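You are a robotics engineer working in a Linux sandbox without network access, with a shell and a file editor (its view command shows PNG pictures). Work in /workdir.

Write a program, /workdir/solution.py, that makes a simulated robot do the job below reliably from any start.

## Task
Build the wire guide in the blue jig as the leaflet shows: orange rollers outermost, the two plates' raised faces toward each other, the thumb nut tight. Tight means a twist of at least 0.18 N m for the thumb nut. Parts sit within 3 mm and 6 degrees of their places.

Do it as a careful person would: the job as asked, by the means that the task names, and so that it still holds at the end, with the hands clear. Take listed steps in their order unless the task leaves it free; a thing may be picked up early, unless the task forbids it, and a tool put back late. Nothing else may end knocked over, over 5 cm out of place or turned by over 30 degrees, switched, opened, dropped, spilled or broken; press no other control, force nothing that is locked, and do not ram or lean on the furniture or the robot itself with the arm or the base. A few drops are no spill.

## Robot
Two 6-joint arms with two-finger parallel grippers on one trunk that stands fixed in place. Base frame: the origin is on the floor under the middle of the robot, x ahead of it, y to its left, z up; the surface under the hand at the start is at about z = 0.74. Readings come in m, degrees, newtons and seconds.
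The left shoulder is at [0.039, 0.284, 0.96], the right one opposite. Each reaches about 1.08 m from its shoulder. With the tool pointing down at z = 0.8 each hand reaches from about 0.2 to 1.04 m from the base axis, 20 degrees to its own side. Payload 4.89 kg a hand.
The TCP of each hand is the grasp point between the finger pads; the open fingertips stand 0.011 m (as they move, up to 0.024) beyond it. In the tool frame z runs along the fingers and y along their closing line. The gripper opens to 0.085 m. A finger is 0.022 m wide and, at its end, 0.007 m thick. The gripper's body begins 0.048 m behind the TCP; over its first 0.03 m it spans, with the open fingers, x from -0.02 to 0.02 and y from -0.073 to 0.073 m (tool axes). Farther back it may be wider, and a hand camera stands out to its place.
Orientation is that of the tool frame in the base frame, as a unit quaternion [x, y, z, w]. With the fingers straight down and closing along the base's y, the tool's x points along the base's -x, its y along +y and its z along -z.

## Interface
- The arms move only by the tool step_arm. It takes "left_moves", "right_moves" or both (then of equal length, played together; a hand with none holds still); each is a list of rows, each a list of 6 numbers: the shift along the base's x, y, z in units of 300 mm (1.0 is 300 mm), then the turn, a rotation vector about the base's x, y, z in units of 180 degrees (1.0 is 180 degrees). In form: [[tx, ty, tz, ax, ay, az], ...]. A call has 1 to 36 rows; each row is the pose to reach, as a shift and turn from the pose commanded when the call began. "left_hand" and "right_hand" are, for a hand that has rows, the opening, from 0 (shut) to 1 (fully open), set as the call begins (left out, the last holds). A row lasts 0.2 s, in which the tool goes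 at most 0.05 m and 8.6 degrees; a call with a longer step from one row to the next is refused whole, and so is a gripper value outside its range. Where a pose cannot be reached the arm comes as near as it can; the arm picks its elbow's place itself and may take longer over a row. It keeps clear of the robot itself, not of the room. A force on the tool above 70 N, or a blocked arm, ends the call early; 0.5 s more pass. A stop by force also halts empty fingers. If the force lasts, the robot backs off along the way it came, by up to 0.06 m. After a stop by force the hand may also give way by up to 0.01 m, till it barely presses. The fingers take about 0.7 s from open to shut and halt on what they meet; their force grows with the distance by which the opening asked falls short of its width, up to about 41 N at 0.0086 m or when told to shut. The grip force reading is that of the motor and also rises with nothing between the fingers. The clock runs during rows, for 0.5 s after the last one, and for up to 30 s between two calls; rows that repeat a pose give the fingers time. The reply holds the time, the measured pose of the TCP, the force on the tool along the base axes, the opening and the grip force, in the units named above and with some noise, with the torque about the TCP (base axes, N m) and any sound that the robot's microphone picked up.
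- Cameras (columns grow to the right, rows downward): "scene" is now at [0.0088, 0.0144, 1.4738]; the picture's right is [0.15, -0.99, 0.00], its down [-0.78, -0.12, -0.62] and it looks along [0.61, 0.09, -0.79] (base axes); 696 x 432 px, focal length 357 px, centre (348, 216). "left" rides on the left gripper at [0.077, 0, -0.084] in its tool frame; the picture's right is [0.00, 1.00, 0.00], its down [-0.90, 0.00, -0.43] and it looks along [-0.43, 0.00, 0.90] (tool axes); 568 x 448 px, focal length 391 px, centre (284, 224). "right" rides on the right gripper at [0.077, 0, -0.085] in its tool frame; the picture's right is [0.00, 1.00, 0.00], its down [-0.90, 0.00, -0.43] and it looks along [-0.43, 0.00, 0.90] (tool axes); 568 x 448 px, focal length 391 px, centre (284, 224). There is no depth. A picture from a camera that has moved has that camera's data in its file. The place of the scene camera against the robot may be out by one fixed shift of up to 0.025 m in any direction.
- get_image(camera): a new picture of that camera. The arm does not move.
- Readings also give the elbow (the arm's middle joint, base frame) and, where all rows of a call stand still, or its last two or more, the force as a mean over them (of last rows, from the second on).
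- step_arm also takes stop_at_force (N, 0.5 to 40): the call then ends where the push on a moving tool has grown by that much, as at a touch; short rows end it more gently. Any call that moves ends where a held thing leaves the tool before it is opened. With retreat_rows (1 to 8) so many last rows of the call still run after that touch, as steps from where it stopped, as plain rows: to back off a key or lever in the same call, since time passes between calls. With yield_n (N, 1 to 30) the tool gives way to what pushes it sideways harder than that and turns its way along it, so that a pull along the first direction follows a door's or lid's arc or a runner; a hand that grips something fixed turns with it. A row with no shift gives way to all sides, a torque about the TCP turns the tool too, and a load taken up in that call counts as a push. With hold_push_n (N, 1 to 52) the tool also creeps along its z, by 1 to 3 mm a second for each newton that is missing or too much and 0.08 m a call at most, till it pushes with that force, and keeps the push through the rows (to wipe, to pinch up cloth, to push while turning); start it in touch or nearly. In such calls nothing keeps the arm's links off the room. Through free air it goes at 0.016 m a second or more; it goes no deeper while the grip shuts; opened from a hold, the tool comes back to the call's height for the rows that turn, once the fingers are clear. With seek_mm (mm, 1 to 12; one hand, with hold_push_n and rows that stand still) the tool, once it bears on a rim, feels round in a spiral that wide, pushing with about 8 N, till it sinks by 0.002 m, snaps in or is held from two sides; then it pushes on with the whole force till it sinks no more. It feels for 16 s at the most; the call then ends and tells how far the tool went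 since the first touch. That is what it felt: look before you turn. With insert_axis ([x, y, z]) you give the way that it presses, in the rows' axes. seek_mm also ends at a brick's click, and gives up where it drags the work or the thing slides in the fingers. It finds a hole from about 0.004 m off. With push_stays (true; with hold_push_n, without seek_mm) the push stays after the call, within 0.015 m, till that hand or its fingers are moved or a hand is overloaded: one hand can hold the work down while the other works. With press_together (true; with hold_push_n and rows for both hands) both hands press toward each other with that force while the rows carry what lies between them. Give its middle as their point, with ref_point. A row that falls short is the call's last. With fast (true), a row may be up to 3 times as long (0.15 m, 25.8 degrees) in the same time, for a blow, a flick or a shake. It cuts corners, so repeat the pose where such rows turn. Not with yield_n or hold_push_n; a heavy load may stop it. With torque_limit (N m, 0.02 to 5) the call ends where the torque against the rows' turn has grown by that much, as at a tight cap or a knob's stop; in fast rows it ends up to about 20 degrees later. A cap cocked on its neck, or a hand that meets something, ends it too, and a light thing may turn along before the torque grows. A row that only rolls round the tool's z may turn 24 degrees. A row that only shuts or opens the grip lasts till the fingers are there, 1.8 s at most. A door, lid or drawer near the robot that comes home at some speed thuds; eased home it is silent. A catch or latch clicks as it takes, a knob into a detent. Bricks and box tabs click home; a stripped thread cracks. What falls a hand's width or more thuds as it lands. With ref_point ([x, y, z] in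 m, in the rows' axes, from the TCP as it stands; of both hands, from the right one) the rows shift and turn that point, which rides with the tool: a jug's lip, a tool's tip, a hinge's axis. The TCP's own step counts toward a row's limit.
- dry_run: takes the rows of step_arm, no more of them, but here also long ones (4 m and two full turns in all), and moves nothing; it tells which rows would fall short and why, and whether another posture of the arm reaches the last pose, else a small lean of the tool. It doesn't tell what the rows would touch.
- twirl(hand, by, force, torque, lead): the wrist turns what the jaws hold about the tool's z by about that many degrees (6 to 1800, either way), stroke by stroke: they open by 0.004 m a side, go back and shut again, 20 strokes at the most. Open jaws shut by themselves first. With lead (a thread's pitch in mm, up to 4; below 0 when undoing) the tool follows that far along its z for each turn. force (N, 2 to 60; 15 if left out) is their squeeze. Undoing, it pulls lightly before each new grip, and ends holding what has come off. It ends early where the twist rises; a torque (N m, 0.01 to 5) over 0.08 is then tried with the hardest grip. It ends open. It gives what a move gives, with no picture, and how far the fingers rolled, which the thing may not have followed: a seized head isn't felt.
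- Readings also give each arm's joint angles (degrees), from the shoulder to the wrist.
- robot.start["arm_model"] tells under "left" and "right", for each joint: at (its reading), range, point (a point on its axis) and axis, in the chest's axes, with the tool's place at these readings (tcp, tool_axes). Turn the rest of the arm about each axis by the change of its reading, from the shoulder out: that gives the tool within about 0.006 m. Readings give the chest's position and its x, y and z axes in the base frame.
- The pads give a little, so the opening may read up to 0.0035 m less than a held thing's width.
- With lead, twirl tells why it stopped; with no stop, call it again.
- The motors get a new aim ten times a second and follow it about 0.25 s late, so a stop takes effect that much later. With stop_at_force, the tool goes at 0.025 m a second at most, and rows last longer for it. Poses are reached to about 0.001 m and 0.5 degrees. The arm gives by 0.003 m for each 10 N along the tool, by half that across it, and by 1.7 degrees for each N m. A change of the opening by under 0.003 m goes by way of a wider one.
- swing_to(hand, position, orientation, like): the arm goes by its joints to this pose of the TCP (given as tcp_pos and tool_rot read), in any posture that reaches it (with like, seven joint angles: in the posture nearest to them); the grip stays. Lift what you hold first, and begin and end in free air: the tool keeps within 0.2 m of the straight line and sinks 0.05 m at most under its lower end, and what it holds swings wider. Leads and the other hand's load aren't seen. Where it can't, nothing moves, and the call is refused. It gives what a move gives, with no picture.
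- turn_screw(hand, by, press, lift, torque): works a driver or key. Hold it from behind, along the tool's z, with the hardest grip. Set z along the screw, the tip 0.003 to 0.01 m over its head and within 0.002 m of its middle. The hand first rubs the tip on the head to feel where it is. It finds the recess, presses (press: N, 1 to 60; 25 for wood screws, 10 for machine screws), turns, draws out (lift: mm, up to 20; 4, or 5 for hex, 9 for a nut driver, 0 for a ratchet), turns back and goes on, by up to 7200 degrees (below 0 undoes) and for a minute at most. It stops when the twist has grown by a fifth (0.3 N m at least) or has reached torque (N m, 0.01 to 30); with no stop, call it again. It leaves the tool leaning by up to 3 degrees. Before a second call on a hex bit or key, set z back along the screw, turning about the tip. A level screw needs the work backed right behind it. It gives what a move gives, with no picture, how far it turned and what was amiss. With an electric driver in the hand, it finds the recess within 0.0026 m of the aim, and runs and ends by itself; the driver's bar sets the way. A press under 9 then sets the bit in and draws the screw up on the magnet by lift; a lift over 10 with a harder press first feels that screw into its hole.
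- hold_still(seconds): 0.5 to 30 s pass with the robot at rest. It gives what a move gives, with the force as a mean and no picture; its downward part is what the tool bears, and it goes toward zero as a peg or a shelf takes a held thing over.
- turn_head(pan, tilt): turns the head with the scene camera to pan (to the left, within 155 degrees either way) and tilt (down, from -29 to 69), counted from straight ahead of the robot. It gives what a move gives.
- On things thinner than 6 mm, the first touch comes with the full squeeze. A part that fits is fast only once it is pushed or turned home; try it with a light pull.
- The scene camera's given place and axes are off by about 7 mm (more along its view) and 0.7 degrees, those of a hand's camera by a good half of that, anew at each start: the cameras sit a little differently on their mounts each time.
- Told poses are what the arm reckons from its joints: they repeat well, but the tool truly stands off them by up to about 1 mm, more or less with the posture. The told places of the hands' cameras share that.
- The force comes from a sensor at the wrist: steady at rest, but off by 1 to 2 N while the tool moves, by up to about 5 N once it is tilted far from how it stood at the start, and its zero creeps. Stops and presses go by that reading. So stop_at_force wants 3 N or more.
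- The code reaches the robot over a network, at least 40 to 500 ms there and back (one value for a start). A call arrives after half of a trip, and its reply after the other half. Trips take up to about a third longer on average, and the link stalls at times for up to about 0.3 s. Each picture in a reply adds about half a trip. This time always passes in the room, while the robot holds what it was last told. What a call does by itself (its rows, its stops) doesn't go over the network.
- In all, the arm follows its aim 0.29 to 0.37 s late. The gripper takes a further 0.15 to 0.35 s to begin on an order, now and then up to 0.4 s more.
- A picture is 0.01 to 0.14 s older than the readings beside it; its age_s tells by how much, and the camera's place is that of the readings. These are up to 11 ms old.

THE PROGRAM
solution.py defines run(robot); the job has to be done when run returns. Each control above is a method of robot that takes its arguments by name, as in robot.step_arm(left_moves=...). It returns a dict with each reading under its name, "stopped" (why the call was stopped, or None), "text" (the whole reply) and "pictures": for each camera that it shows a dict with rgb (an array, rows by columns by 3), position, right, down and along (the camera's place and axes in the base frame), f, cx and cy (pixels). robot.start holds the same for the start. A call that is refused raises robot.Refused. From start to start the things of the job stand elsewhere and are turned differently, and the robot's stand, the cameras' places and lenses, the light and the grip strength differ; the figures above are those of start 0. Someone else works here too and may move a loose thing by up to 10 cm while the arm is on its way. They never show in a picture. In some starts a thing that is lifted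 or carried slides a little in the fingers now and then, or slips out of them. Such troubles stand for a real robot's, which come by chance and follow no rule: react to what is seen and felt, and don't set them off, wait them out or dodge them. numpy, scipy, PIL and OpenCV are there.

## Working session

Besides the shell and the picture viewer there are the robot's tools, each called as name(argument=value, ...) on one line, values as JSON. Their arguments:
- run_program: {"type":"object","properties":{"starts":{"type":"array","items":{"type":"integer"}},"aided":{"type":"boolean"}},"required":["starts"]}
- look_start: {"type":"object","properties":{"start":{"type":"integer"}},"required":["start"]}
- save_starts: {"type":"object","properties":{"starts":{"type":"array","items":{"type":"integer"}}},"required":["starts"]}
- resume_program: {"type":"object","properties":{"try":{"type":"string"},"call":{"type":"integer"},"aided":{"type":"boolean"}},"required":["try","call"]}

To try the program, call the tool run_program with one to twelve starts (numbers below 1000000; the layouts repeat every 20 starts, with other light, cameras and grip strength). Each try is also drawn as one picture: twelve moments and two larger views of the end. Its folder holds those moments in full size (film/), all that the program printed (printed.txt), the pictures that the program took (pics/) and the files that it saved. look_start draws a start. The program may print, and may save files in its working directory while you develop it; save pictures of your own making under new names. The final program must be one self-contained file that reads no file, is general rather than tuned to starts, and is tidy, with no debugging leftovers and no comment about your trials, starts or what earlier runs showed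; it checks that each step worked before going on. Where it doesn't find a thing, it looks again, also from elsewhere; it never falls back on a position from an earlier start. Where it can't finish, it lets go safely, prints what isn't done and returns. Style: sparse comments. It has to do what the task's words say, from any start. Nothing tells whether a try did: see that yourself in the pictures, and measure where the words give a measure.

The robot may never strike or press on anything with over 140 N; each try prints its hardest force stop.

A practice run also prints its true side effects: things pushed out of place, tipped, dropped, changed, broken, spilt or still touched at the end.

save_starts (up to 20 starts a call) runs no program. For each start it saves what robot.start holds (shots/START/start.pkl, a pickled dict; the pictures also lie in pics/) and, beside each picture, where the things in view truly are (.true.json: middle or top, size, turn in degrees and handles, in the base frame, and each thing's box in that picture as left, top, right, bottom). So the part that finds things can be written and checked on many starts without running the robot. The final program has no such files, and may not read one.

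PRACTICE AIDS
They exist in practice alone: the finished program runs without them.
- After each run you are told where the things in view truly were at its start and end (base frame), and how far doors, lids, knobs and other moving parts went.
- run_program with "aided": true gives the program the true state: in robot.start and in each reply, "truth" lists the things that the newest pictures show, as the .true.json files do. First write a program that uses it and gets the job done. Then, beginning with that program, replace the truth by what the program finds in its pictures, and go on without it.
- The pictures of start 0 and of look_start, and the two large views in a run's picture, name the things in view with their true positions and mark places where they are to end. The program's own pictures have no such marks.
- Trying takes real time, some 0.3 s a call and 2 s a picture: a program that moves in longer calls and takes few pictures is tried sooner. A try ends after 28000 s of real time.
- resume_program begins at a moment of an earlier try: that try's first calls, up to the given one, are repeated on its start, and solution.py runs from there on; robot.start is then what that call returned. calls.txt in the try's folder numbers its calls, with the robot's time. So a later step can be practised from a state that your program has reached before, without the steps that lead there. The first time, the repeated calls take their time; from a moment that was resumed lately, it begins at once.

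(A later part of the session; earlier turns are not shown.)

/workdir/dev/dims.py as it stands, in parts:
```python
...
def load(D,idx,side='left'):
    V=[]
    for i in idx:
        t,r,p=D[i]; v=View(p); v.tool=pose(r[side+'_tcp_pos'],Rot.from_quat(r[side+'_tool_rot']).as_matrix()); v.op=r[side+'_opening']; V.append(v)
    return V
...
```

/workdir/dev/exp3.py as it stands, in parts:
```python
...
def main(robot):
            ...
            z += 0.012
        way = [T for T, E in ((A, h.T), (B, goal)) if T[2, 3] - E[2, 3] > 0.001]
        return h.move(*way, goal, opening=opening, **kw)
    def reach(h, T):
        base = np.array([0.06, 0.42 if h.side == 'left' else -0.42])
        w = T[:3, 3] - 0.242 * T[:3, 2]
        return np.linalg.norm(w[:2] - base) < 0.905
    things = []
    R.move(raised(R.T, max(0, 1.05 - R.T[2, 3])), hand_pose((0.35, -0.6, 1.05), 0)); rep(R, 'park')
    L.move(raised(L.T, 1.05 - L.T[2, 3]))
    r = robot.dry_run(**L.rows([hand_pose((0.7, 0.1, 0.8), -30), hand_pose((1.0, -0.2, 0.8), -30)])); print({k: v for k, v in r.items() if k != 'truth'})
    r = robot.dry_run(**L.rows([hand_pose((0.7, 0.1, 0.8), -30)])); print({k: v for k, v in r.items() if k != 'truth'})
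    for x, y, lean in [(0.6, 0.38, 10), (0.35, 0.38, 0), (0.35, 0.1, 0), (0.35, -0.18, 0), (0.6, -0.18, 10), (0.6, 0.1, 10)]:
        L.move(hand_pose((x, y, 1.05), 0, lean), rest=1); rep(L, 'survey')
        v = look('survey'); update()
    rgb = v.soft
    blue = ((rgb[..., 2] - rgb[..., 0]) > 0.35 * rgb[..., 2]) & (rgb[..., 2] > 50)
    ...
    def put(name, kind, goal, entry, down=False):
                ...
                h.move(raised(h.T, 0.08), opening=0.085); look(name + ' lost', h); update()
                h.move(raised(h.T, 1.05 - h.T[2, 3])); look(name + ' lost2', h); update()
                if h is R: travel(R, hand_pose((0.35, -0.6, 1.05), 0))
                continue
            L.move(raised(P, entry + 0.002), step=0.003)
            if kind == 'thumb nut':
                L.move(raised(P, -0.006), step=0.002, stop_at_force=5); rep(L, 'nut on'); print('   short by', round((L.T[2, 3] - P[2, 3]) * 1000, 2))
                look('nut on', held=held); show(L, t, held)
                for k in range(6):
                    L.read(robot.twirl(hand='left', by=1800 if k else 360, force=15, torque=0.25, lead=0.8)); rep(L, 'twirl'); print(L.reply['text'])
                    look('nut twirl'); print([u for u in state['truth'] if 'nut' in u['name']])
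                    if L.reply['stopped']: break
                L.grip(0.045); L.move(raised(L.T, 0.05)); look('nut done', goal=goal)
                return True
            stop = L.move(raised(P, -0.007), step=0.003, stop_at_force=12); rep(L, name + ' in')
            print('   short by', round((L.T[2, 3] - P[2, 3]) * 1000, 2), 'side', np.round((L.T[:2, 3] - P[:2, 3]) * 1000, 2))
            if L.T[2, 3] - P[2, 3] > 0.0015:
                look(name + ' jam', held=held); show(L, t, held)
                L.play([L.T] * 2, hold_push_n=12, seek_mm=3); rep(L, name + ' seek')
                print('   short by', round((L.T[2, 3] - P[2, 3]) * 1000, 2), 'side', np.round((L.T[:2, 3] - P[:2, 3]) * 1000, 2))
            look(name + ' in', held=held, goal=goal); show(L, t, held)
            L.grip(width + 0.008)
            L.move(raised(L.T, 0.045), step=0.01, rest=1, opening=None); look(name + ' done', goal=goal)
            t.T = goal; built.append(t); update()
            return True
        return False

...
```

```bash
cd /workdir; grep -v -E "^(left_|right_|chest|head|t:)" runs/007_start1/printed.txt | cut -c1-200 | sed 's/stopped in row [0-9]* (left hand): the force on the tool changed.*/TOUCH/'
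```

```text
2.6 park: pos [ 349.7 -600.  1049.4] yaw 0.0 F [0.2, 0.0, 0.3] op 85.2 stop None []
{'stopped': None, 'text': 'left hand would fall short: row 2 (row 2: joint 3 at its end (1 is at the shoulder); short by 0.208 m and 0.0 degrees; no clear posture reaches the last pose from here)', 'l
{'stopped': None, 'text': 'every row is in reach', 'every row is in reach': '', 'pictures': {}}
6.5 survey: pos [ 600.3  379.8 1049.9] yaw -0.2 F [0.3, 0.1, 0.1] op 85.2 stop None []
9.2 survey: pos [ 350.   380.2 1050.1] yaw 0.1 F [0.1, 0.3, -0.1] op 85.2 stop None []
12.1 survey: pos [ 349.1   99.5 1049.6] yaw 0.1 F [-0.2, -0.3, 0.1] op 85.2 stop None []
15.0 survey: pos [ 350.6 -180.3 1050.2] yaw 0.1 F [-0.6, 0.3, 0.2] op 85.2 stop None []
17.9 survey: pos [ 600.1 -179.2 1050.3] yaw 0.1 F [0.1, 0.0, 0.1] op 85.2 stop None []
20.8 survey: pos [ 600.1  100.  1049.9] yaw -0.1 F [0.3, 0.2, -0.3] op 85.2 stop None []
jig (654.5032348632812, 79.52537536621094) (216.82125854492188, 92.90985107421875) -90.18377685546875
[-0.73  5.31  4.24  0.08  0.02 -0.18 -0.42  5.25  0.42  0.    0.    0.33] 0.8396726047183438 [0.65975366 0.07993255 0.74041612] -89.85769216996562
   grasp square head bolt -79 0 0.014 gap 20.0
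   stand 0.8614958448753463 [ 0.7484 -0.1561  0.7412] -79.66966163468719
43.5 bolt down: pos [734.5 -76.8 814.9] yaw -79.4 F [0.1, 0.0, 0.6] op 18.7 stop None []
45.4 bolt grip: pos [734.5 -76.8 815.1] yaw -79.4 F [-0.1, -0.2, 0.7] op 4.3 stop None []
47.1 bolt lifted: pos [734.2 -76.7 845.5] yaw -79.4 F [0.0, 0.1, -0.6] op 4.3 stop None []
   in hand [0.  0.4 1.2] tilt 0 
50.8 bolt above: pos [659.2 120.2 826.3] yaw -0.0 F [-0.7, 0.2, 0.2] op 4.3 stop None []
   in hand [-0.3 -0.6  2. ] tilt 0 SLID
54.9 bolt in: pos [660.3 119.5 812.9] yaw 0.5 F [0.0, 0.3, 1.6] op 4.3 stop TOUCH
   short by -0.36 side [ 1.13 -0.48]
   in hand [-0.2  0.1  1.6] tilt 1 
   grasp rail plate -77 0 0.014 gap 20.0
   found [-0.37 -0.53  0.51] -0.45 0.899488926746167
67.7 plate1 down: pos [572.2 283.  768.7] yaw -77.4 F [-0.3, -0.1, 0.5] op 45.1 stop None []
69.5 plate1 grip: pos [572.6 283.1 768.8] yaw -77.4 F [-0.6, 0.3, 1.3] op 30.7 stop None []
71.2 plate1 lifted: pos [572.1 283.2 799.1] yaw -77.4 F [-0.3, 0.3, -1.5] op 30.7 stop None []
   in hand [0.4 0.1 0.8] tilt 0 
78.4 plate1 above: pos [660.   80.3 850.8] yaw 90.1 F [-0.2, -0.1, -0.4] op 30.7 stop None []
   in hand [0.  0.  0.5] tilt 0 
86.0 plate1 in: pos [660.   80.  784.9] yaw 90.4 F [0.8, -0.6, 0.2] op 30.7 stop TOUCH
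   short by 0.19 side [ 0.29 -0.29]
   in hand [-0.4  0.   0.6] tilt 0 
   grasp axle pin -45 0 0.014 gap 8.1
   stand 0.8557692307692307 [ 0.7488 -0.1559  0.7412] -79.32819255470041
100.6 pin3 down: pos [ 741.4 -116.5  792.4] yaw -45.4 F [0.0, -0.1, 0.8] op 21.6 stop None []
102.7 pin3 grip: pos [ 741.3 -116.5  792.4] yaw -45.4 F [-0.2, 0.0, 1.1] op 7.9 stop None []
104.3 pin3 lifted: pos [ 741.4 -116.7  822.9] yaw -45.4 F [-0.3, -0.1, -0.3] op 7.9 stop None []
   in hand [-0.5  0.6  1.7] tilt 0 SLID
107.5 pin3 above: pos [659.8  25.3 823.6] yaw -89.7 F [-0.4, -0.6, 0.7] op 7.9 stop None []
   in hand [-0.2  0.5  1.4] tilt 0 
111.5 pin3 in: pos [660.8  24.7 804.5] yaw -89.8 F [0.2, -0.8, 0.9] op 7.9 stop TOUCH
   short by 0.85 side [ 0.56 -0.33]
   in hand [0.4 0.6 1.3] tilt 1 
   grasp axle pin -45 0 0.014 gap 8.1
   stand 0.7977839335180056 [ 0.7491 -0.156   0.7406] -79.41496251414527
123.6 pin2 down: pos [ 749.5 -155.7  792.3] yaw -45.5 F [-0.8, -0.4, 0.8] op 22.1 stop None []
125.5 pin2 grip: pos [ 749.5 -155.5  792.1] yaw -45.5 F [-0.4, -0.4, 1.2] op 7.9 stop None []
127.4 pin2 lifted: pos [ 749.6 -155.5  822.5] yaw -45.5 F [-0.2, -0.1, 0.1] op 7.9 stop None []
   in hand [0.9 0.1 1. ] tilt 1 
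131.1 pin2 above: pos [660.   46.1 823.4] yaw -89.8 F [0.0, -0.1, 0.7] op 7.9 stop None []
   in hand [-0.1  0.2  0.9] tilt 1 
135.4 pin2 in: pos [660.1  45.2 803.8] yaw -89.9 F [0.0, -0.5, 0.8] op 7.9 stop TOUCH
   short by -0.09 side [ 0.07 -0.82]
   in hand [-0.1  0.1  0.3] tilt 1 
   grasp axle pin -45 10 0.014 gap 6.5
   stand 0.7894736842105263 [ 0.7484 -0.1554  0.7415] -79.40023776103972
147.7 pin1 down: pos [ 754.9 -194.8  793.1] yaw -45.2 F [0.2, -0.6, 0.6] op 22.1 stop None []
149.8 pin1 grip: pos [ 754.8 -194.8  793.1] yaw -45.2 F [0.1, -0.3, 0.6] op 7.9 stop None []
151.5 pin1 lifted: pos [ 755.5 -194.3  823.7] yaw -45.2 F [0.6, -0.4, -0.4] op 7.9 stop None []
   in hand [-1.4 -0.   1.4] tilt 0 
155.4 pin1 above: pos [659.9  67.7 824.1] yaw -89.8 F [-0.6, -0.4, -0.1] op 7.9 stop None []
   in hand [-0.9  0.2  1.7] tilt 0 SLID
159.7 pin1 in: pos [660.   68.9 804.5] yaw -89.7 F [-0.1, -0.4, 0.2] op 7.9 stop TOUCH
   short by 0.5 side [0.11 0.36]
   in hand [-1.2  0.1  0.1] tilt 1 
   grasp axle pin -45 18 0.014 gap 5.8
   stand 0.8245614035087719 [ 0.7485 -0.1561  0.7409] -79.36173004713778
172.5 pin0 down: pos [ 762.8 -234.7  792.6] yaw -45.6 F [0.8, -0.2, -0.2] op 21.6 stop None []
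174.4 pin0 grip: pos [ 762.8 -234.7  792.7] yaw -45.6 F [0.8, 0.0, 0.3] op 7.9 stop None []
176.1 pin0 lifted: pos [ 763.  -234.7  822.8] yaw -45.6 F [0.7, -0.3, -0.4] op 7.9 stop None []
   in hand [-0.2  0.5  1.2] tilt 1 
180.2 pin0 above: pos [659.4  88.8 823.6] yaw -89.8 F [-0.5, -0.8, 0.5] op 7.9 stop None []
   in hand [-0.3 -0.4  0.9] tilt 0 
184.5 pin0 in: pos [660.4  88.8 804.6] yaw -90.3 F [-0.5, -1.1, 0.2] op 7.9 stop TOUCH
   short by 0.41 side [0.71 0.54]
   in hand [-0.1 -0.4  0.9] tilt 0 
   grasp orange roller -45 0 0.014 gap 20.0
   found [-0.66 -0.15  0.54] 0.0 0.8783068783068783
196.3 roller3 down: pos [782.2 184.7 769.3] yaw -44.9 F [-0.7, -0.5, 0.6] op 32.4 stop None []
198.3 roller3 grip: pos [782.2 184.6 769.5] yaw -44.9 F [-0.4, -0.4, 0.6] op 17.3 stop None []
200.0 roller3 lifted: pos [781.8 184.8 799.2] yaw -44.9 F [-0.5, -0.2, -0.2] op 17.3 stop None []
   in hand [-0.8  0.3  0.2] tilt 0 
203.3 roller3 above: pos [660.3  23.6 843.1] yaw -89.8 F [-0.1, -0.2, -0.1] op 17.3 stop None []
   in hand [-0.3 -0.2  0.1] tilt 0 
209.2 roller3 in: pos [659.4  24.2 797.4] yaw -89.8 F [0.2, -0.3, 0.9] op 17.3 stop TOUCH
   short by 0.03 side [-0.53  0.06]
   in hand [-0.9  0.6  0.4] tilt 0 
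   grasp white roller -45 0 0.014 gap 20.0
   found [-0.33 -0.13  0.58] 0.0 0.8115183246073299
220.8 roller2 down: pos [ 503.5 -143.3  769.6] yaw -45.0 F [-0.8, 0.1, 0.7] op 32.4 stop None []
222.9 roller2 grip: pos [ 503.4 -143.3  769.7] yaw -45.0 F [0.0, -0.4, 0.4] op 17.3 stop None []
224.6 roller2 lifted: pos [ 503.3 -143.2  799.8] yaw -45.0 F [-0.4, -0.2, -0.6] op 17.3 stop None []
   in hand [-0.3  0.5  0.7] tilt 0 
228.0 roller2 above: pos [659.5  46.  843.4] yaw -89.4 F [-0.3, -0.6, 0.4] op 17.3 stop None []
   in hand [0.  0.4 0.3] tilt 0 
234.1 roller2 in: pos [659.5  45.8 797.8] yaw -89.9 F [0.1, -0.5, 1.4] op 17.3 stop TOUCH
   short by 0.26 side [-0.18 -0.2 ]
   in hand [-0.6  0.4  0.7] tilt 0 
   grasp white roller -45 0 0.014 gap 20.0
   found [-0.21 -0.21  0.6 ] 0.0 0.8359788359788359
245.7 roller1 down: pos [ 675.9 -148.9  769.5] yaw -45.3 F [-0.2, -0.2, 0.0] op 31.6 stop None []
247.8 roller1 grip: pos [ 676.1 -149.1  769.8] yaw -45.3 F [-0.3, -0.2, -0.1] op 17.5 stop None []
249.5 roller1 lifted: pos [ 676.  -149.1  799.8] yaw -45.3 F [0.3, -0.2, -0.9] op 17.5 stop None []
   in hand [-0.1  0.1  0.6] tilt 0 
252.9 roller1 above: pos [660.2  67.6 843.7] yaw -89.5 F [-0.1, -0.2, 0.1] op 17.5 stop None []
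   in hand [ 0.4 -0.1  0.5] tilt 0 
259.1 roller1 in: pos [659.6  67.8 797.8] yaw -89.5 F [0.1, -0.5, 0.9] op 17.5 stop TOUCH
   short by 0.19 side [-0.2  0. ]
   in hand [0.  0.3 0.6] tilt 0 
   relay
   grasp orange roller 45 0 0.014 gap 15.1
277.0 roller0 relay down: pos [ 819.1 -230.9  768.5] yaw 45.4 F [-0.2, -0.1, 0.2] op 32.4 stop None []
279.1 roller0 relay grip: pos [ 819.  -231.1  768.4] yaw 45.3 F [0.3, 0.1, 0.1] op 18.0 stop None []
280.8 roller0 relay lifted: pos [ 819.  -230.9  798.5] yaw 45.3 F [0.3, 0.3, -0.3] op 18.0 stop None []
   in hand [ 0.8 -0.2  0.1] tilt 0 
283.9 relay above: pos [549.8 -99.9 775.1] yaw 45.3 F [0.4, 0.0, 0.3] op 18.0 stop None []
285.9 relay down: pos [ 550.2 -100.   768.5] yaw 44.8 F [0.2, -0.1, 0.3] op 18.0 stop stopped in row 6 (right hand): the force on the tool changed by as much as was asked; the commanded pose now lies 
   grasp orange roller -45 0 0.014 gap 20.0
   found [-0.31  0.05  0.51] 0.0 0.8776595744680851
301.3 roller0 down: pos [550.4 -99.7 769. ] yaw -45.2 F [-0.1, 0.0, 0.0] op 31.6 stop None []
303.4 roller0 grip: pos [550.4 -99.7 769.1] yaw -45.2 F [-0.4, -0.2, -0.4] op 17.5 stop None []
305.1 roller0 lifted: pos [550.2 -99.5 799.4] yaw -45.2 F [-0.2, -0.5, -0.6] op 17.5 stop None []
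   in hand [0.4 0.2 0.8] tilt 0 
308.6 roller0 above: pos [660.1  88.3 842.6] yaw -90.0 F [0.0, -0.1, 0.2] op 17.5 stop None []
   in hand [-0.3 -0.1  1. ] tilt 0 
314.3 roller0 in: pos [660.2  87.3 797.5] yaw -90.0 F [-0.7, -0.6, 1.6] op 17.5 stop TOUCH
   short by 0.49 side [ 0.43 -0.5 ]
   in hand [-0.5 -0.2  0.9] tilt 0 
   grasp spacer -45 0 0.014 gap 20.0
   found [-0.23  0.42  0.51] 0.0 0.9357142857142857
326.2 spacer down: pos [555.8 146.2 768.5] yaw -44.9 F [-0.1, 0.0, 0.4] op 39.6 stop None []
328.2 spacer grip: pos [556.1 146.3 768.8] yaw -45.0 F [0.4, -0.4, -0.1] op 25.6 stop None []
329.9 spacer lifted: pos [555.9 146.6 798.9] yaw -45.0 F [-0.4, -0.6, -0.7] op 25.6 stop None []
   in hand [-0.1  0.3  0.6] tilt 0 
333.2 spacer above: pos [659.8 119.7 850.5] yaw -90.0 F [0.0, -0.5, -0.1] op 25.6 stop None []
   in hand [-0.1  0.1  0.2] tilt 0 
339.7 spacer in: pos [660.  120.  796.4] yaw -90.0 F [0.5, -0.8, 0.3] op 25.6 stop TOUCH
   short by -0.3 side [ 0.4  -0.02]
   in hand [-0.2 -0.   0.1] tilt 0 
   grasp rail plate -110 0 0.014 gap 20.0
   found [-0.16  0.45  0.54] 0.24 0.8722627737226277
351.3 plate2 down: pos [684.1 357.3 766.5] yaw -109.5 F [0.0, -0.4, 0.5] op 52.8 stop None []
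353.2 plate2 grip: pos [684.1 357.3 766.4] yaw -109.5 F [-0.3, -0.6, 0.7] op 37.9 stop None []
354.9 plate2 lifted: pos [684.1 357.2 796.6] yaw -109.5 F [0.2, -0.4, -1.9] op 37.9 stop None []
   in hand [-0.2  0.   0.7] tilt 180 
358.5 plate2 above: pos [659.8  80.5 848. ] yaw -89.5 F [-0.4, -0.8, -0.9] op 37.9 stop None []
   in hand [-0.5  0.3  1.1] tilt 180 
363.3 plate2 in: pos [660.   79.4 820.3] yaw -89.5 F [0.1, 0.0, 0.6] op 37.9 stop TOUCH
   short by 0.02 side [ 0.22 -0.48]
   in hand [-0.6 -0.   0.4] tilt 180 
   grasp thumb nut -45 0 0.014 gap 20.0
   found [-0.5  -0.19  0.54] 0.0 0.6105263157894737
374.8 nut down: pos [448.9  40.8 767.9] yaw -45.2 F [0.3, -0.6, 0.5] op 40.4 stop None []
376.7 nut grip: pos [449.   40.9 768. ] yaw -44.7 F [-0.3, -0.3, 0.2] op 26.8 stop None []
378.4 nut lifted: pos [448.7  40.9 797.8] yaw -44.7 F [0.3, -0.6, -1.0] op 26.8 stop None []
   in hand [-0.4  0.4  0.3] tilt 1 
381.6 nut above: pos [659.9 120.3 849.7] yaw -90.3 F [0.2, -0.2, -0.3] op 26.8 stop None []
   in hand [0.3 0.2 0.2] tilt 1 
385.3 nut on: pos [659.8 120.1 838.3] yaw -90.2 F [0.3, 0.5, 0.8] op 26.8 stop TOUCH
   short by -3.57
   in hand [-0.5  0.3  0.8] tilt 1 
414.6 twirl: pos [660.6 120.5 837.5] yaw -89.8 F [0.3, 0.0, -0.4] op 41.3 stop None ['fingers rolled: 360.0', 'strokes: 3']
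fingers rolled: 360.0
strokes: 3
[{'name': 'thumb nut', 'centre': [0.66, 0.12, 0.818], 'size': [0.027, 0.026, 0.016], 'yaw': 151.0, 'tilt': 0, 'foot_top_z': [0.81, 0.826]}]
479.1 twirl: pos [660.2 119.9 836.5] yaw -169.6 F [0.1, 0.0, -0.4] op 40.8 stop None ['fingers rolled: 980.0', 'strokes: 6']
fingers rolled: 980.0
strokes: 6
[{'name': 'thumb nut', 'centre': [0.66, 0.121, 0.816], 'size': [0.027, 0.026, 0.016], 'yaw': -103.0, 'tilt': 0, 'foot_top_z': [0.808, 0.824]}]
552.3 twirl: pos [659.7 120.1 835.8] yaw -128.8 F [-0.1, 0.4, -0.4] op 40.4 stop the twist at the wrist rose to the torque asked for ['fingers rolled: 867.0', 'strokes: 7']
fingers rolled: 867.0
strokes: 7
stopped: the twist at the wrist rose to the torque asked for
[{'name': 'thumb nut', 'centre': [0.66, 0.121, 0.814], 'size': [0.027, 0.026, 0.016], 'yaw': 87.0, 'tilt': 0, 'foot_top_z': [0.806, 0.822]}]
```

View /workdir/runs/007_start1/film.png

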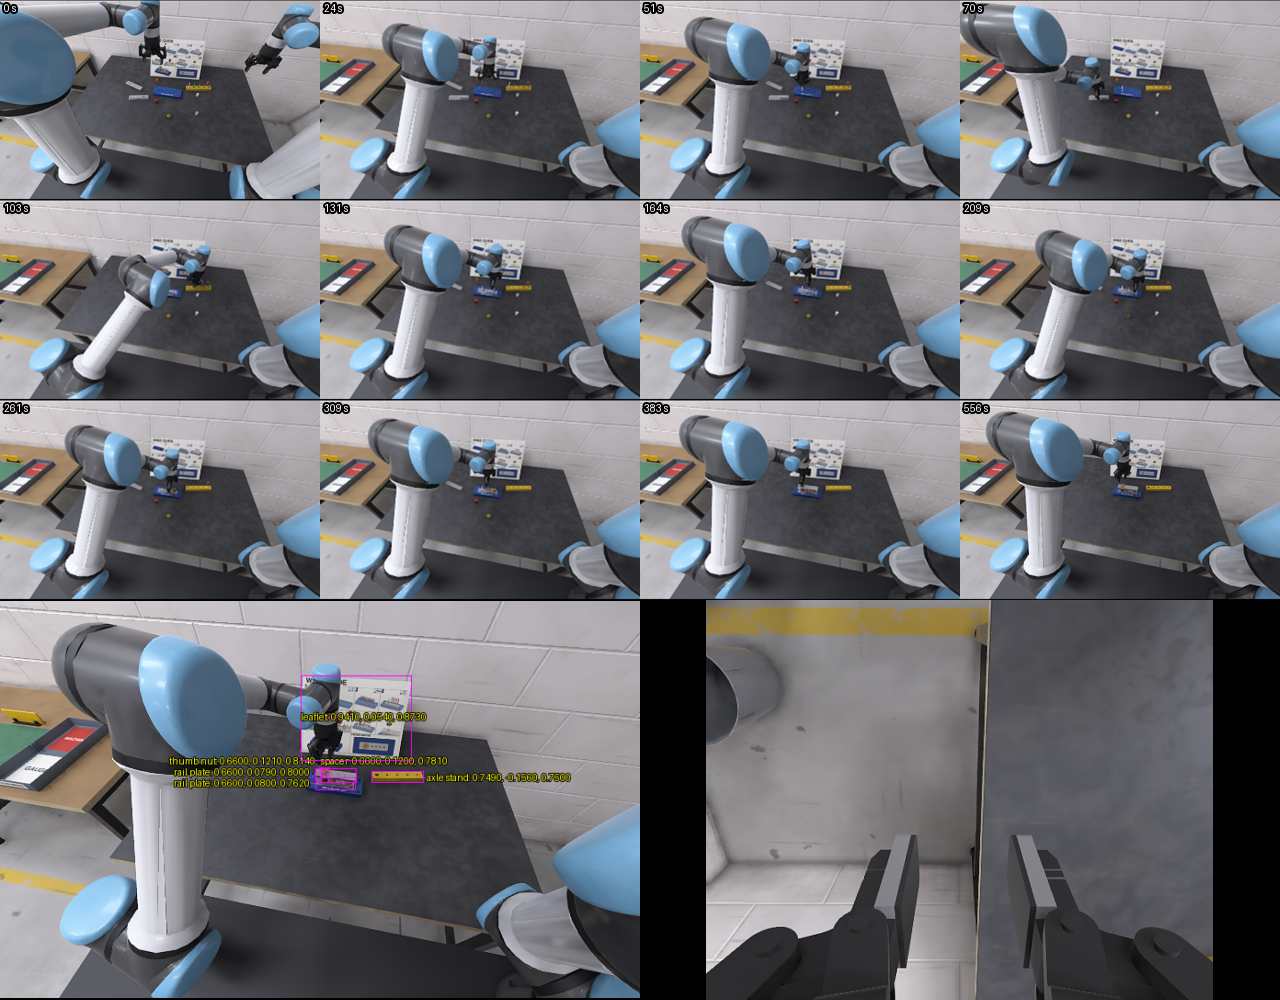

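```bash
cd /workdir; sed -i "s/for k in range(6):/for k in range(0):/; s/(0.35, -0.6, 1.05)/(0.35, -0.52, 1.05)/g" dev/exp3.py; sed -i "s/^            look(name + ' in', held=held, goal=goal); show(L, t, held)$//" dev/exp3.py; cat dev/geo.py dev/models.py dev/vision.py dev/hand.py dev/exp3.py > solution.py; python3 -c "import solution"
```

```text
(no output)
```

run_program(starts=[2,3,4,5], aided=true)

```text
start 2: the program ran to its end; ended at 335 s after 220 calls; force stops 0; side effects: none; picture: runs/008_start2/film.png
truly, at the start (base frame, m): square head bolt middle [0.774, -0.028, 0.783], turned -96.0 degrees; rail plate middle [0.555, 0.306, 0.746], turned 98.0 degrees; rail plate middle [0.774, 0.44, 0.746], turned -109.0 degrees; axle pin middle [0.77, -0.068, 0.769], turned -96.0 degrees; orange roller middle [0.857, -0.144, 0.752], turned 67.0 degrees; axle pin middle [0.767, -0.108, 0.769], turned -96.0 degrees; white roller middle [0.604, 0.182, 0.752], turned -161.0 degrees; axle pin middle [0.763, -0.148, 0.769], turned -96.0 degrees; white roller middle [0.515, -0.024, 0.752], turned -36.0 degrees; axle pin middle [0.759, -0.188, 0.769], turned -96.0 degrees; orange roller middle [0.647, 0.053, 0.752], turned -99.0 degrees; spacer middle [0.697, 0.019, 0.753], turned 85.0 degrees; thumb nut middle [0.665, -0.104, 0.748], turned -67.0 degrees; axle stand middle [0.767, -0.108, 0.75], turned -96.0 degrees
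truly, at the end (base frame, m): rail plate middle [0.71, 0.18, 0.762], turned -90.0 degrees; rail plate middle [0.71, 0.181, 0.8], turned -90.0 degrees; axle pin middle [0.71, 0.125, 0.781], turned -141.0 degrees; axle pin middle [0.71, 0.146, 0.781], turned -141.0 degrees; axle pin middle [0.71, 0.168, 0.781], turned -140.0 degrees; axle pin middle [0.71, 0.188, 0.781], turned -140.0 degrees; spacer middle [0.71, 0.22, 0.781], turned 41.0 degrees; thumb nut middle [0.71, 0.22, 0.818], turned -113.0 degrees; leaflet middle [0.965, 0.112, 0.873], turned -97.0 degrees; axle stand middle [0.767, -0.108, 0.75], turned -96.0 degrees
 grasp spacer -45 0 0.014 gap 20.0
   found [0.1  0.82 0.82] 0.0 0.9571428571428572
281.2 spacer down: pos [697.1  19.6 769.3] yaw -45.3 F [-0.4, -0.3, 0.7] op 40.0 stop None []
282.9 spacer grip: pos [697.1  19.6 769.3] yaw -45.3 F [-0.4, -0.2, 0.4] op 26.0 stop None []
284.4 spacer lifted: pos [696.6  19.6 799.8] yaw -45.3 F [-0.1, -0.2, -0.2] op 26.0 stop None []
   in hand [-0.9 -0.2  1.3] tilt 0 
287.2 spacer above: pos [710.5 221.2 850.9] yaw -89.7 F [-0.1, -0.5, -0.1] op 26.0 stop None []
   in hand [-0.5 -0.5  1.4] tilt 0 
293.1 spacer in: pos [709.8 220.2 797.5] yaw -89.7 F [-0.2, 0.0, 1.6] op 26.0 stop stopped in row 19 (left hand): the force on the tool changed by as much as was asked; the commanded pose now lies on the row's line, as far along as the tool got []
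   short by 0.27 side [-0.22 -0.33]
   grasp rail plate -109 0 0.014 gap 20.0
   found [-0.01  0.55  0.59] -0.53 0.9826989619377162
302.2 plate2 down: pos [774.2 440.3 766.7] yaw -109.7 F [-0.2, 0.0, 0.2] op 52.5 stop None []
304.3 plate2 grip: pos [774.1 440.3 766.7] yaw -109.7 F [-0.5, -0.6, 0.4] op 38.0 stop None []
305.8 plate2 lifted: pos [773.8 440.6 796.1] yaw -109.7 F [-0.1, -0.3, -1.0] op 38.0 stop None []
   in hand [ 0.2  0.1 -0. ] tilt 180 
308.7 plate2 above: pos [710.1 179.9 848.5] yaw -90.5 F [-0.3, -0.4, -1.2] op 38.0 stop None []
   in hand [-0.2 -0.1  0.4] tilt 180 
312.7 plate2 in: pos [710.5 180.5 820.2] yaw -90.5 F [-0.4, -0.6, 1.1] op 38.0 stop stopped in row 10 (left hand): the force on the tool changed by as much as was asked; the commanded pose now lies on the row's line, as far along as the tool got []
   short by -0.65 side [0.53 0.42]
   grasp thumb nut -45 0 0.014 gap 20.0
   found [-0.06  0.1   0.72] 0.0 0.4842105263157895
322.9 nut down: pos [ 664.8 -104.1  767.9] yaw -45.2 F [-0.2, 0.0, 0.7] op 40.8 stop None []
324.8 nut grip: pos [ 664.8 -104.2  767.9] yaw -45.2 F [-0.3, -0.1, 0.0] op 26.7 stop None []
326.3 nut lifted: pos [ 664.3 -104.2  798.2] yaw -45.2 F [-0.7, -0.4, -0.6] op 26.7 stop None []
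   in hand [-0.5  0.4  1. ] tilt 0 
329.3 nut above: pos [710.  221.1 849.7] yaw -90.1 F [-0.4, -0.6, -0.5] op 26.7 stop None []
   in hand [-1.2 -0.1  0.5] tilt 0 
332.0 nut on: pos [709.5 220.8 838.3] yaw -90.5 F [-0.6, -0.5, 0.4] op 26.7 stop stopped in row 4 (left hand): the force on the tool changed by as much as was asked; the commanded pose now lies on the row's line, as far along as the tool got []
   short by -3.62
   in hand [-1.   0.3  1.1] tilt 1

start 3: the program ran to its end; ended at 382 s after 219 calls; force stops 0; side effects: none; picture: runs/008_start3/film.png
truly, at the start (base frame, m): square head bolt middle [0.696, 0.086, 0.783], turned -85.0 degrees; rail plate middle [0.455, 0.172, 0.746], turned 169.0 degrees; rail plate middle [0.536, 0.449, 0.746], turned -83.0 degrees; axle pin middle [0.699, 0.046, 0.769], turned -85.0 degrees; orange roller middle [0.501, -0.057, 0.752], turned -175.0 degrees; axle pin middle [0.702, 0.006, 0.769], turned -85.0 degrees; white roller middle [0.809, -0.13, 0.752], turned 68.0 degrees; axle pin middle [0.706, -0.034, 0.769], turned -85.0 degrees; white roller middle [0.482, -0.007, 0.752], turned 41.0 degrees; axle pin middle [0.709, -0.074, 0.769], turned -85.0 degrees; orange roller middle [0.585, 0.052, 0.752], turned 5.0 degrees; spacer middle [0.586, -0.116, 0.753], turned 110.0 degrees; thumb nut middle [0.693, 0.156, 0.748], turned -17.0 degrees; axle stand middle [0.702, 0.006, 0.75], turned -85.0 degrees; leaflet middle [0.859, 0.127, 0.873], turned -88.0 degrees
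truly, at the end (base frame, m): rail plate middle [0.61, 0.23, 0.762], turned -90.0 degrees; rail plate middle [0.61, 0.23, 0.8], turned -90.0 degrees; axle pin middle [0.61, 0.175, 0.781], turned -130.0 degrees; axle pin middle [0.61, 0.196, 0.781], turned -131.0 degrees; axle pin middle [0.61, 0.218, 0.781], turned -130.0 degrees; axle pin middle [0.61, 0.238, 0.781], turned -131.0 degrees; spacer middle [0.61, 0.27, 0.781], turned 64.0 degrees; thumb nut middle [0.61, 0.27, 0.818], turned -62.0 degrees; leaflet middle [0.86, 0.129, 0.873], turned -88.0 degrees; axle stand middle [0.702, 0.006, 0.75], turned -86.0 degrees
 0.11 -0.32]
   grasp spacer -45 0 0.014 gap 20.0
   found [0.43 0.28 0.25] 0.0 0.9712230215827338
318.9 spacer down: pos [ 586.7 -115.1  768.6] yaw -45.0 F [0.0, -0.1, 1.0] op 39.6 stop None []
320.8 spacer grip: pos [ 586.7 -115.1  769. ] yaw -45.0 F [-0.1, -0.1, 1.4] op 25.6 stop None []
322.5 spacer lifted: pos [ 586.7 -114.9  799. ] yaw -45.0 F [-0.1, 0.4, -0.2] op 25.6 stop None []
   in hand [-0.1  0.1  0.2] tilt 0 
326.5 spacer above: pos [609.7 270.7 850.4] yaw -89.9 F [-0.4, -0.4, 0.3] op 25.6 stop None []
   in hand [-0.3  0.2  0.7] tilt 0 
333.0 spacer in: pos [610.9 270.9 797. ] yaw -90.4 F [-0.4, 0.4, 1.1] op 25.6 stop stopped in row 19 (left hand): the force on the tool changed by as much as was asked; the commanded pose now lies on the row's line, as far along as the tool got []
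   short by 0.11 side [0.78 0.08]
   grasp rail plate -83 0 0.014 gap 20.0
   found [-0.36  0.54 -0.11] 0.16 0.9586206896551724
344.0 plate2 down: pos [535.9 449.  765.8] yaw -82.5 F [-0.2, -0.2, 0.7] op 52.4 stop None []
346.1 plate2 grip: pos [535.8 449.  765.9] yaw -82.5 F [-0.3, 0.1, 0.8] op 37.9 stop None []
347.7 plate2 lifted: pos [536.3 449.1 795.6] yaw -82.5 F [-0.7, -0.2, -1.5] op 37.9 stop None []
   in hand [-0.6 -0.3 -0.4] tilt 180 
351.1 plate2 above: pos [609.6 229.7 848.4] yaw -89.7 F [-0.3, -0.1, -0.2] op 37.9 stop None []
   in hand [-0.1 -0.5 -0.6] tilt 179 
356.0 plate2 in: pos [610.5 229.4 819.4] yaw -89.6 F [-0.5, 0.1, 2.3] op 37.9 stop stopped in row 10 (left hand): the force on the tool changed by as much as was asked; the commanded pose now lies on the row's line, as far along as the tool got []
   short by -0.76 side [ 0.23 -0.23]
   grasp thumb nut -45 0 0.014 gap 12.5
   found [0.26 0.34 0.18] 0.0 0.49473684210526314
367.3 nut down: pos [692.9 156.2 767.9] yaw -44.7 F [-0.6, 0.1, 1.2] op 40.0 stop None []
369.4 nut grip: pos [692.8 156.1 767.9] yaw -44.7 F [-0.4, 0.3, 1.2] op 26.4 stop None []
371.1 nut lifted: pos [693.4 156.3 797.7] yaw -44.7 F [-0.3, 0.1, -0.6] op 26.4 stop None []
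   in hand [-0.5  0.1 -0. ] tilt 1 
374.3 nut above: pos [610.  271.5 849.6] yaw -90.5 F [-0.1, -0.4, 0.1] op 26.4 stop None []
   in hand [-0.4 -0.1 -0.1] tilt 1 
378.1 nut on: pos [610.4 270.6 838.5] yaw -90.0 F [-0.4, 0.1, 1.8] op 26.4 stop stopped in row 5 (left hand): the force on the tool changed by as much as was asked; the commanded pose now lies on the row's line, as far along as the tool got []
   short by -3.37
   in hand [-0.5 -0.5  0.8] tilt 1

start 4: the program crashed; ended at 20 s after 16 calls; force stops 0; side effects: none; picture: runs/008_start4/film.png
truly, at the start (base frame, m): rail plate middle [0.594, 0.39, 0.746], turned 154.0 degrees; rail plate middle [0.768, 0.42, 0.746], turned -90.0 degrees; orange roller middle [0.666, 0.297, 0.752], turned 1.0 degrees; axle pin middle [0.764, -0.095, 0.769], turned -89.0 degrees; white roller middle [0.845, 0.262, 0.752], turned 143.0 degrees; axle pin middle [0.764, -0.135, 0.769], turned -89.0 degrees; white roller middle [0.681, 0.238, 0.752], turned 141.0 degrees; axle pin middle [0.765, -0.175, 0.769], turned -89.0 degrees; orange roller middle [0.864, 0.139, 0.752], turned 148.0 degrees; spacer middle [0.642, 0.109, 0.753], turned -64.0 degrees; thumb nut middle [0.581, -0.144, 0.748], turned 99.0 degrees; axle stand middle [0.764, -0.095, 0.75], turned -89.0 degrees
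truly, at the end (base frame, m): square head bolt middle [0.762, -0.015, 0.783], turned -89.0 degrees; rail plate middle [0.594, 0.39, 0.746], turned 154.0 degrees; rail plate middle [0.768, 0.42, 0.746], turned -90.0 degrees; axle pin middle [0.763, -0.055, 0.769], turned -89.0 degrees; orange roller middle [0.666, 0.297, 0.752], turned 1.0 degrees; axle pin middle [0.764, -0.095, 0.769], turned -89.0 degrees; white roller middle [0.845, 0.262, 0.752], turned 143.0 degrees; axle pin middle [0.764, -0.135, 0.769], turned -89.0 degrees; white roller middle [0.681, 0.238, 0.752], turned 141.0 degrees; axle pin middle [0.765, -0.175, 0.769], turned -89.0 degrees; orange roller middle [0.864, 0.139, 0.752], turned 148.0 degrees; spacer middle [0.642, 0.109, 0.753], turned -64.0 degrees; thumb nut middle [0.581, -0.144, 0.748], turned 99.0 degrees; axle stand middle [0.764, -0.095, 0.75], turned -89.0 degrees
2.8 park: pos [ 349.7 -519.5 1049.7] yaw 0.1 F [0.4, 0.0, 0.2] op 85.0 stop None []
{'stopped': None, 'text': 'left hand would fall short: row 2 (row 2: joint 3 at its end (1 is at the shoulder); short by 0.209 m and 0.0 degrees; no clear posture reaches the last pose from here)', 'left hand would fall short': 'row 2 (row 2: joint 3 at its end (1 is at the shoulder); short by 0.209 m and 0.0 degrees; no clear posture reaches the last pose from here)', 'pictures': {}}
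{'stopped': None, 'text': 'every row is in reach', 'every row is in reach': '', 'pictures': {}}
6.3 survey: pos [ 600.3  380.2 1049.2] yaw -0.2 F [-0.9, -0.1, -0.6] op 85.0 stop None []
8.9 survey: pos [ 350.1  379.8 1050.3] yaw 0.2 F [0.4, -0.3, -1.0] op 85.0 stop None []
11.6 survey: pos [ 349.3   99.8 1049.9] yaw 0.1 F [0.2, -0.1, -0.8] op 85.0 stop None []
14.3 survey: pos [ 349.6 -180.  1049.5] yaw -0.1 F [0.4, 0.5, -0.9] op 85.0 stop None []
16.9 survey: pos [ 600.8 -179.7 1051.1] yaw -0.2 F [-1.1, 0.3, -0.4] op 85.0 stop None []
19.6 survey: pos [ 599.9   99.2 1049.5] yaw 0.2 F [-0.6, -0.4, -0.5] op 85.0 stop None []
Traceback (most recent call last):
  File "solution.py", line 388, in run
    main(robot)
    ~~~~^^^^^^^
  File "solution.py", line 451, in main
    leaf = [t for t in things if t.kind == 'leaflet'][0]
           ~~~~~~~~~~~~~~~~~~~~~~~~~~~~~~~~~~~~~~~~~~^^^
IndexError: list index out of range

start 5: the program ran to its end; ended at 374 s after 230 calls; force stops 0; side effects: none; picture: runs/008_start5/film.png
truly, at the start (base frame, m): square head bolt middle [0.637, -0.115, 0.783], turned -101.0 degrees; rail plate middle [0.451, 0.286, 0.746], turned -84.0 degrees; rail plate middle [0.687, 0.282, 0.746], turned -110.0 degrees; axle pin middle [0.63, -0.155, 0.769], turned -101.0 degrees; orange roller middle [0.686, -0.096, 0.752], turned -38.0 degrees; axle pin middle [0.623, -0.194, 0.769], turned -101.0 degrees; white roller middle [0.528, 0.195, 0.752], turned -6.0 degrees; axle pin middle [0.615, -0.233, 0.769], turned -101.0 degrees; white roller middle [0.833, -0.113, 0.752], turned -106.0 degrees; axle pin middle [0.608, -0.272, 0.769], turned -101.0 degrees; orange roller middle [0.381, -0.109, 0.752], turned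 52.0 degrees; spacer middle [0.538, -0.132, 0.753], turned 165.0 degrees; thumb nut middle [0.73, 0.169, 0.748], turned 177.0 degrees; leaflet middle [0.892, 0.155, 0.873], turned -94.0 degrees; axle stand middle [0.623, -0.194, 0.75], turned -101.0 degrees
truly, at the end (base frame, m): rail plate middle [0.61, 0.08, 0.762], turned -90.0 degrees; rail plate middle [0.61, 0.08, 0.8], turned -90.0 degrees; axle pin middle [0.61, 0.025, 0.781], turned -145.0 degrees; axle pin middle [0.61, 0.046, 0.781], turned -146.0 degrees; axle pin middle [0.61, 0.068, 0.781], turned -130.0 degrees; axle pin middle [0.61, 0.088, 0.781], turned -146.0 degrees; spacer middle [0.61, 0.12, 0.781], turned 121.0 degrees; thumb nut middle [0.61, 0.121, 0.818], turned 132.0 degrees; leaflet middle [0.892, 0.155, 0.873], turned -94.0 degrees; axle stand middle [0.623, -0.194, 0.75], turned -101.0 degrees
]
   grasp spacer -45 0 0.014 gap 20.0
   found [-0.38 -0.1   0.65] 0.0 0.935251798561151
316.3 spacer down: pos [ 537.8 -132.2  768.5] yaw -44.9 F [-0.3, -0.2, 0.1] op 39.7 stop None []
318.2 spacer grip: pos [ 537.9 -132.2  769.1] yaw -44.9 F [-0.7, -0.2, 0.3] op 25.2 stop None []
319.8 spacer lifted: pos [ 537.6 -131.9  798.7] yaw -44.9 F [0.0, -0.5, -0.8] op 25.2 stop None []
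   in hand [-0.6 -0.   0.3] tilt 0 
322.9 spacer above: pos [609.9 119.6 851.7] yaw -90.2 F [0.0, -0.7, -0.4] op 25.2 stop None []
   in hand [ 0.1 -0.1  1.3] tilt 0 
329.4 spacer in: pos [609.3 119.9 797.2] yaw -89.7 F [0.1, -0.8, 1.0] op 25.2 stop stopped in row 19 (left hand): the force on the tool changed by as much as was asked; the commanded pose now lies on the row's line, as far along as the tool got []
   short by 0.27 side [-0.14 -0.01]
   grasp rail plate -110 0 0.014 gap 20.0
   found [ 0.09 -0.84  0.32] -0.37 0.9285714285714286
339.3 plate2 down: pos [687.  281.3 765.6] yaw -110.4 F [0.2, -0.6, 0.0] op 52.5 stop None []
341.1 plate2 grip: pos [686.9 281.2 765.7] yaw -110.4 F [-1.0, -0.5, 1.4] op 38.0 stop None []
342.7 plate2 lifted: pos [687.  281.1 795.9] yaw -110.4 F [-0.5, -0.4, -1.7] op 38.0 stop None []
   in hand [ 0.8 -0.4  0.5] tilt 180 
345.7 plate2 above: pos [609.3  79.7 847.7] yaw -89.7 F [0.2, -0.5, -1.2] op 38.0 stop None []
   in hand [0.1 0.7 0.3] tilt 180 
350.2 plate2 in: pos [610.4  79.6 819.5] yaw -90.2 F [-0.2, -0.7, 0.4] op 38.0 stop stopped in row 10 (left hand): the force on the tool changed by as much as was asked; the commanded pose now lies on the row's line, as far along as the tool got []
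   short by -0.36 side [ 0.73 -0.15]
   grasp thumb nut -45 0 0.014 gap 20.0
   found [ 0.37 -0.49  0.5 ] 0.0 0.4479166666666667
360.6 nut down: pos [730.3 168.5 767.7] yaw -44.9 F [-0.3, -0.5, -0.1] op 39.9 stop None []
362.6 nut grip: pos [730.3 168.6 767.7] yaw -44.9 F [0.2, -0.7, -0.1] op 26.5 stop None []
364.4 nut lifted: pos [730.3 168.6 798. ] yaw -44.9 F [-0.2, 0.0, -1.2] op 26.5 stop None []
   in hand [-0.1  0.7  0.8] tilt 1 
367.3 nut above: pos [609.8 120.9 849.5] yaw -89.7 F [-0.2, -0.5, -0.8] op 26.5 stop None []
   in hand [0.3 0.2 0.3] tilt 1 
370.8 nut on: pos [608.9 119.8 838.1] yaw -89.5 F [-0.4, -0.5, 1.2] op 26.5 stop stopped in row 4 (left hand): the force on the tool changed by as much as was asked; the commanded pose now lies on the row's line, as far along as the tool got []
   short by -3.59
   in hand [ 0.2 -0.  -0.1] tilt 1
```

```bash
cd /workdir; for s in 2 3 5; do echo == $s; grep -E "SLID|LOST|MOVED|seek|relay$|NONE|grasp.*gap [0-6]\.|^\[|down.*stopped|unknown" runs/008_start$s/printed.txt | cut -c1-200; grep "short by" runs/008_start$s/printed.txt | tr '\n' ' ' | sed 's/short by//g; s/side//g; s/  */ /g'; echo; done; ls -la --time-style=full-iso runs/008_start*/log.pkl
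```

```text
== 2
[-2.3  -0.41  3.13 -0.24 -0.12 -0.27  4.58  1.4   0.74  0.    0.    0.36] 0.8900692840646651 [0.70995552 0.18027905 0.74074338] -90.12975494770235
   grasp axle pin -45 10 0.014 gap 6.5
   relay
245.2 relay down: pos [550.1 -99.9 769.8] yaw 44.9 F [-0.3, -0.3, 0.3] op 18.0 stop stopped in row 6 (right hand): the force on the tool changed by as much as was asked; the commanded pose now lies on
{'stopped': None, 'text': 'left hand would fall short: row 2 (row 2: joint 3 at its end (1 is at the shoulder); 0.208 m and 0.0 degrees; no clear posture reaches the last pose from here)', 'left hand would fall short': 'row 2 (row 2: joint 3 at its end (1 is at the shoulder); 0.208 m and 0.0 degrees; no clear posture reaches the last pose from here)', 'pictures': {}} -1.33 [ 0.49 -0.08] 0.1 [ 0.42 -0.43] 0.26 [-0.37 -0.25] 0.26 [0.16 0.71] 0.11 [0.21 0.04] 0.1 [ 0.33 -0.07] -0.27 [-0.45 -0.45] -0.08 [-0.26 -0.15] 0.26 [ 0.14 -0.26] -0.21 [-0.32 0.03] 0.27 [-0.22 -0.33] -0.65 [0.53 0.42] -3.62 
== 3
[ 1.7   5.23 -3.4   0.14  0.06 -0.19 -2.67  1.49  0.14  0.    0.   -0.01] 0.8718557190317988 [0.61020698 0.23018096 0.74014459] -90.06068168807516
   relay
252.9 relay down: pos [ 550.3 -150.2  769.1] yaw 45.3 F [0.0, 0.0, -0.8] op 18.0 stop stopped in row 6 (right hand): the force on the tool changed by as much as was asked; the commanded pose now lies 
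{'stopped': None, 'text': 'left hand would fall short: row 2 (row 2: joint 3 at its end (1 is at the shoulder); 0.207 m and 0.0 degrees; no clear posture reaches the last pose from here)', 'left hand would fall short': 'row 2 (row 2: joint 3 at its end (1 is at the shoulder); 0.207 m and 0.0 degrees; no clear posture reaches the last pose from here)', 'pictures': {}} -0.72 [ 0.36 -0.06] -0.24 [0.18 0.29] 0.57 [ 0.6 -0.49] 0.06 [0.16 0.23] 0.5 [ 0.6 -0.29] 0.14 [0.2 0. ] 0.32 [0.56 1.01] 0.09 [0.1 0.06] 0.09 [ 0.49 -0.04] -0.18 [ 0.11 -0.32] 0.11 [0.78 0.08] -0.76 [ 0.23 -0.23] -3.37 
== 5
[ 4.8  -1.9   1.83  0.35  0.07 -0.37 -4.93 -4.22  0.48  0.    0.    0.34] 0.8856872933396316 [0.60974312 0.0797747  0.74048431] -89.89214155763896
   in hand [-0.2  0.4 31. ] tilt 0 SLID
LOST plate1
   relay
254.3 relay down: pos [550.6 -49.9 769.4] yaw 44.9 F [-0.8, -0.6, 0.7] op 17.6 stop stopped in row 6 (right hand): the force on the tool changed by as much as was asked; the commanded pose now lies on
{'stopped': None, 'text': 'left hand would fall short: row 2 (row 2: joint 3 at its end (1 is at the shoulder); 0.209 m and 0.0 degrees; no clear posture reaches the last pose from here)', 'left hand would fall short': 'row 2 (row 2: joint 3 at its end (1 is at the shoulder); 0.209 m and 0.0 degrees; no clear posture reaches the last pose from here)', 'pictures': {}} -0.72 [ 0.07 -0.19] -0.26 [-0.06 0.05] 0.3 [-0.35 -0.42] 0.04 [ 0.28 -0.18] 0.25 [ 0.23 -0.5 ] 0.3 [ 0.94 -0.36] 0.09 [ 0.55 -0.01] 0.25 [ 0.67 -0.16] 0.14 [ 0.4 -0.74] -0.04 [-0.12 -0.34] 0.27 [-0.14 -0.01] -0.36 [ 0.73 -0.15] -3.59 
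-rw-r--r-- 1 agent agent 49796252 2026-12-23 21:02:09.183833404 +0000 runs/008_start2/log.pkl
-rw-r--r-- 1 agent agent 49802815 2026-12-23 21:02:33.667834299 +0000 runs/008_start3/log.pkl
-rw-r--r-- 1 agent agent  4594622 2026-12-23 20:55:22.037192156 +0000 runs/008_start4/log.pkl
-rw-r--r-- 1 agent agent 52856732 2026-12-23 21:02:36.679834409 +0000 runs/008_start5/log.pkl
```

```bash
cd /workdir; grep -n -B8 -A14 "LOST" runs/008_start5/printed.txt | cut -c1-260; python3 - <<'E'
import pickle
for s,name in ((3,'leaflet'),(5,'rail plate')):
    L=pickle.load(open(f'runs/008_start{s}/log.pkl','rb'))
    last=None
    for l in L[:22 if s==5 else None]:
        t=[(u['centre'],u['yaw'],u['tilt']) for u in l['truth'] if u['name']==name]
        if t and t!=last: print(s,l['tag'],t); last=t
E
```

```text
20-51.6 bolt in: pos [609.7 120.  812.8] yaw 0.2 F [0.2, 0.6, 1.0] op 4.4 stop stopped in row 5 (left hand): the force on the tool changed by as much as was asked; the commanded pose now lies on the row's line, as far along as the tool got []
21-   short by -0.72 side [ 0.07 -0.19]
22-   grasp rail plate -84 0 0.014 gap 20.0
23-   found [-0.34  0.08  0.29] 0.02 0.9182608695652174
24-63.4 plate1 down: pos [450.9 285.7 768.9] yaw -84.2 F [0.3, 0.2, 0.2] op 45.6 stop None []
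25-65.4 plate1 grip: pos [451.  285.7 768.9] yaw -84.0 F [0.7, 0.1, -0.1] op 30.9 stop None []
26-67.0 plate1 lifted: pos [450.9 285.7 799.6] yaw -84.0 F [-0.5, 0.1, -0.6] op 25.2 stop None []
27-   in hand [-0.2  0.4 31. ] tilt 0 SLID
28:LOST plate1
29-67.0 lost: pos [450.9 285.7 799.6] yaw -84.0 F [-0.5, 0.1, -0.6] op 25.2 stop None []
30-   grasp rail plate -84 0 0.014 gap 20.0
31-   found [0.18 0.03 0.04] 0.11 0.9264448336252189
32-76.8 plate1 down: pos [451.  286.2 768.9] yaw -83.5 F [-0.4, 0.2, 0.1] op 44.7 stop None []
33-78.9 plate1 grip: pos [451.  286.2 768.9] yaw -83.5 F [-0.1, 0.6, 0.4] op 31.3 stop None []
34-80.5 plate1 lifted: pos [451.1 286.3 798.7] yaw -83.5 F [-0.2, -0.2, -1.2] op 31.3 stop None []
35-   in hand [ 0.8 -0.1  0.1] tilt 0 
36-83.7 plate1 above: pos [609.3  79.2 851.6] yaw -89.9 F [0.1, 0.5, -1.5] op 31.3 stop None []
37-   in hand [-0.1 -0.3  0. ] tilt 0 
38-90.9 plate1 in: pos [609.6  79.9 784.8] yaw -89.4 F [-0.4, 0.5, 1.1] op 31.3 stop stopped in row 23 (left hand): the force on the tool changed by as much as was asked; the commanded pose now lies on the row's line, as far along as the tool got []
39-   short by -0.26 side [-0.06  0.05]
40-   grasp axle pin -45 0 0.014 gap 8.1
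41-   stand 0.8914956011730205 [ 0.6223 -0.1938  0.7407] -100.69476837860506
42-102.1 pin3 down: pos [ 629.5 -154.9  793.1] yaw -44.6 F [0.0, 0.3, 0.2] op 21.6 stop None []
3 survey [([0.859, 0.127, 0.873], -88.0, 0)]
3 roller1 relay lifted [([0.86, 0.129, 0.873], -88.0, 0)]
5 survey [([0.451, 0.286, 0.746], -84.0, 0), ([0.687, 0.282, 0.746], -110.0, 180)]
5 plate1 lifted [([0.451, 0.287, 0.776], -84.0, 0), ([0.687, 0.282, 0.746], -110.0, 180)]
5 plate1 above [([0.609, 0.079, 0.829], -90.0, 0), ([0.687, 0.282, 0.746], -110.0, 180)]
5 plate1 done [([0.61, 0.08, 0.762], -90.0, 0), ([0.687, 0.282, 0.746], -110.0, 180)]
```

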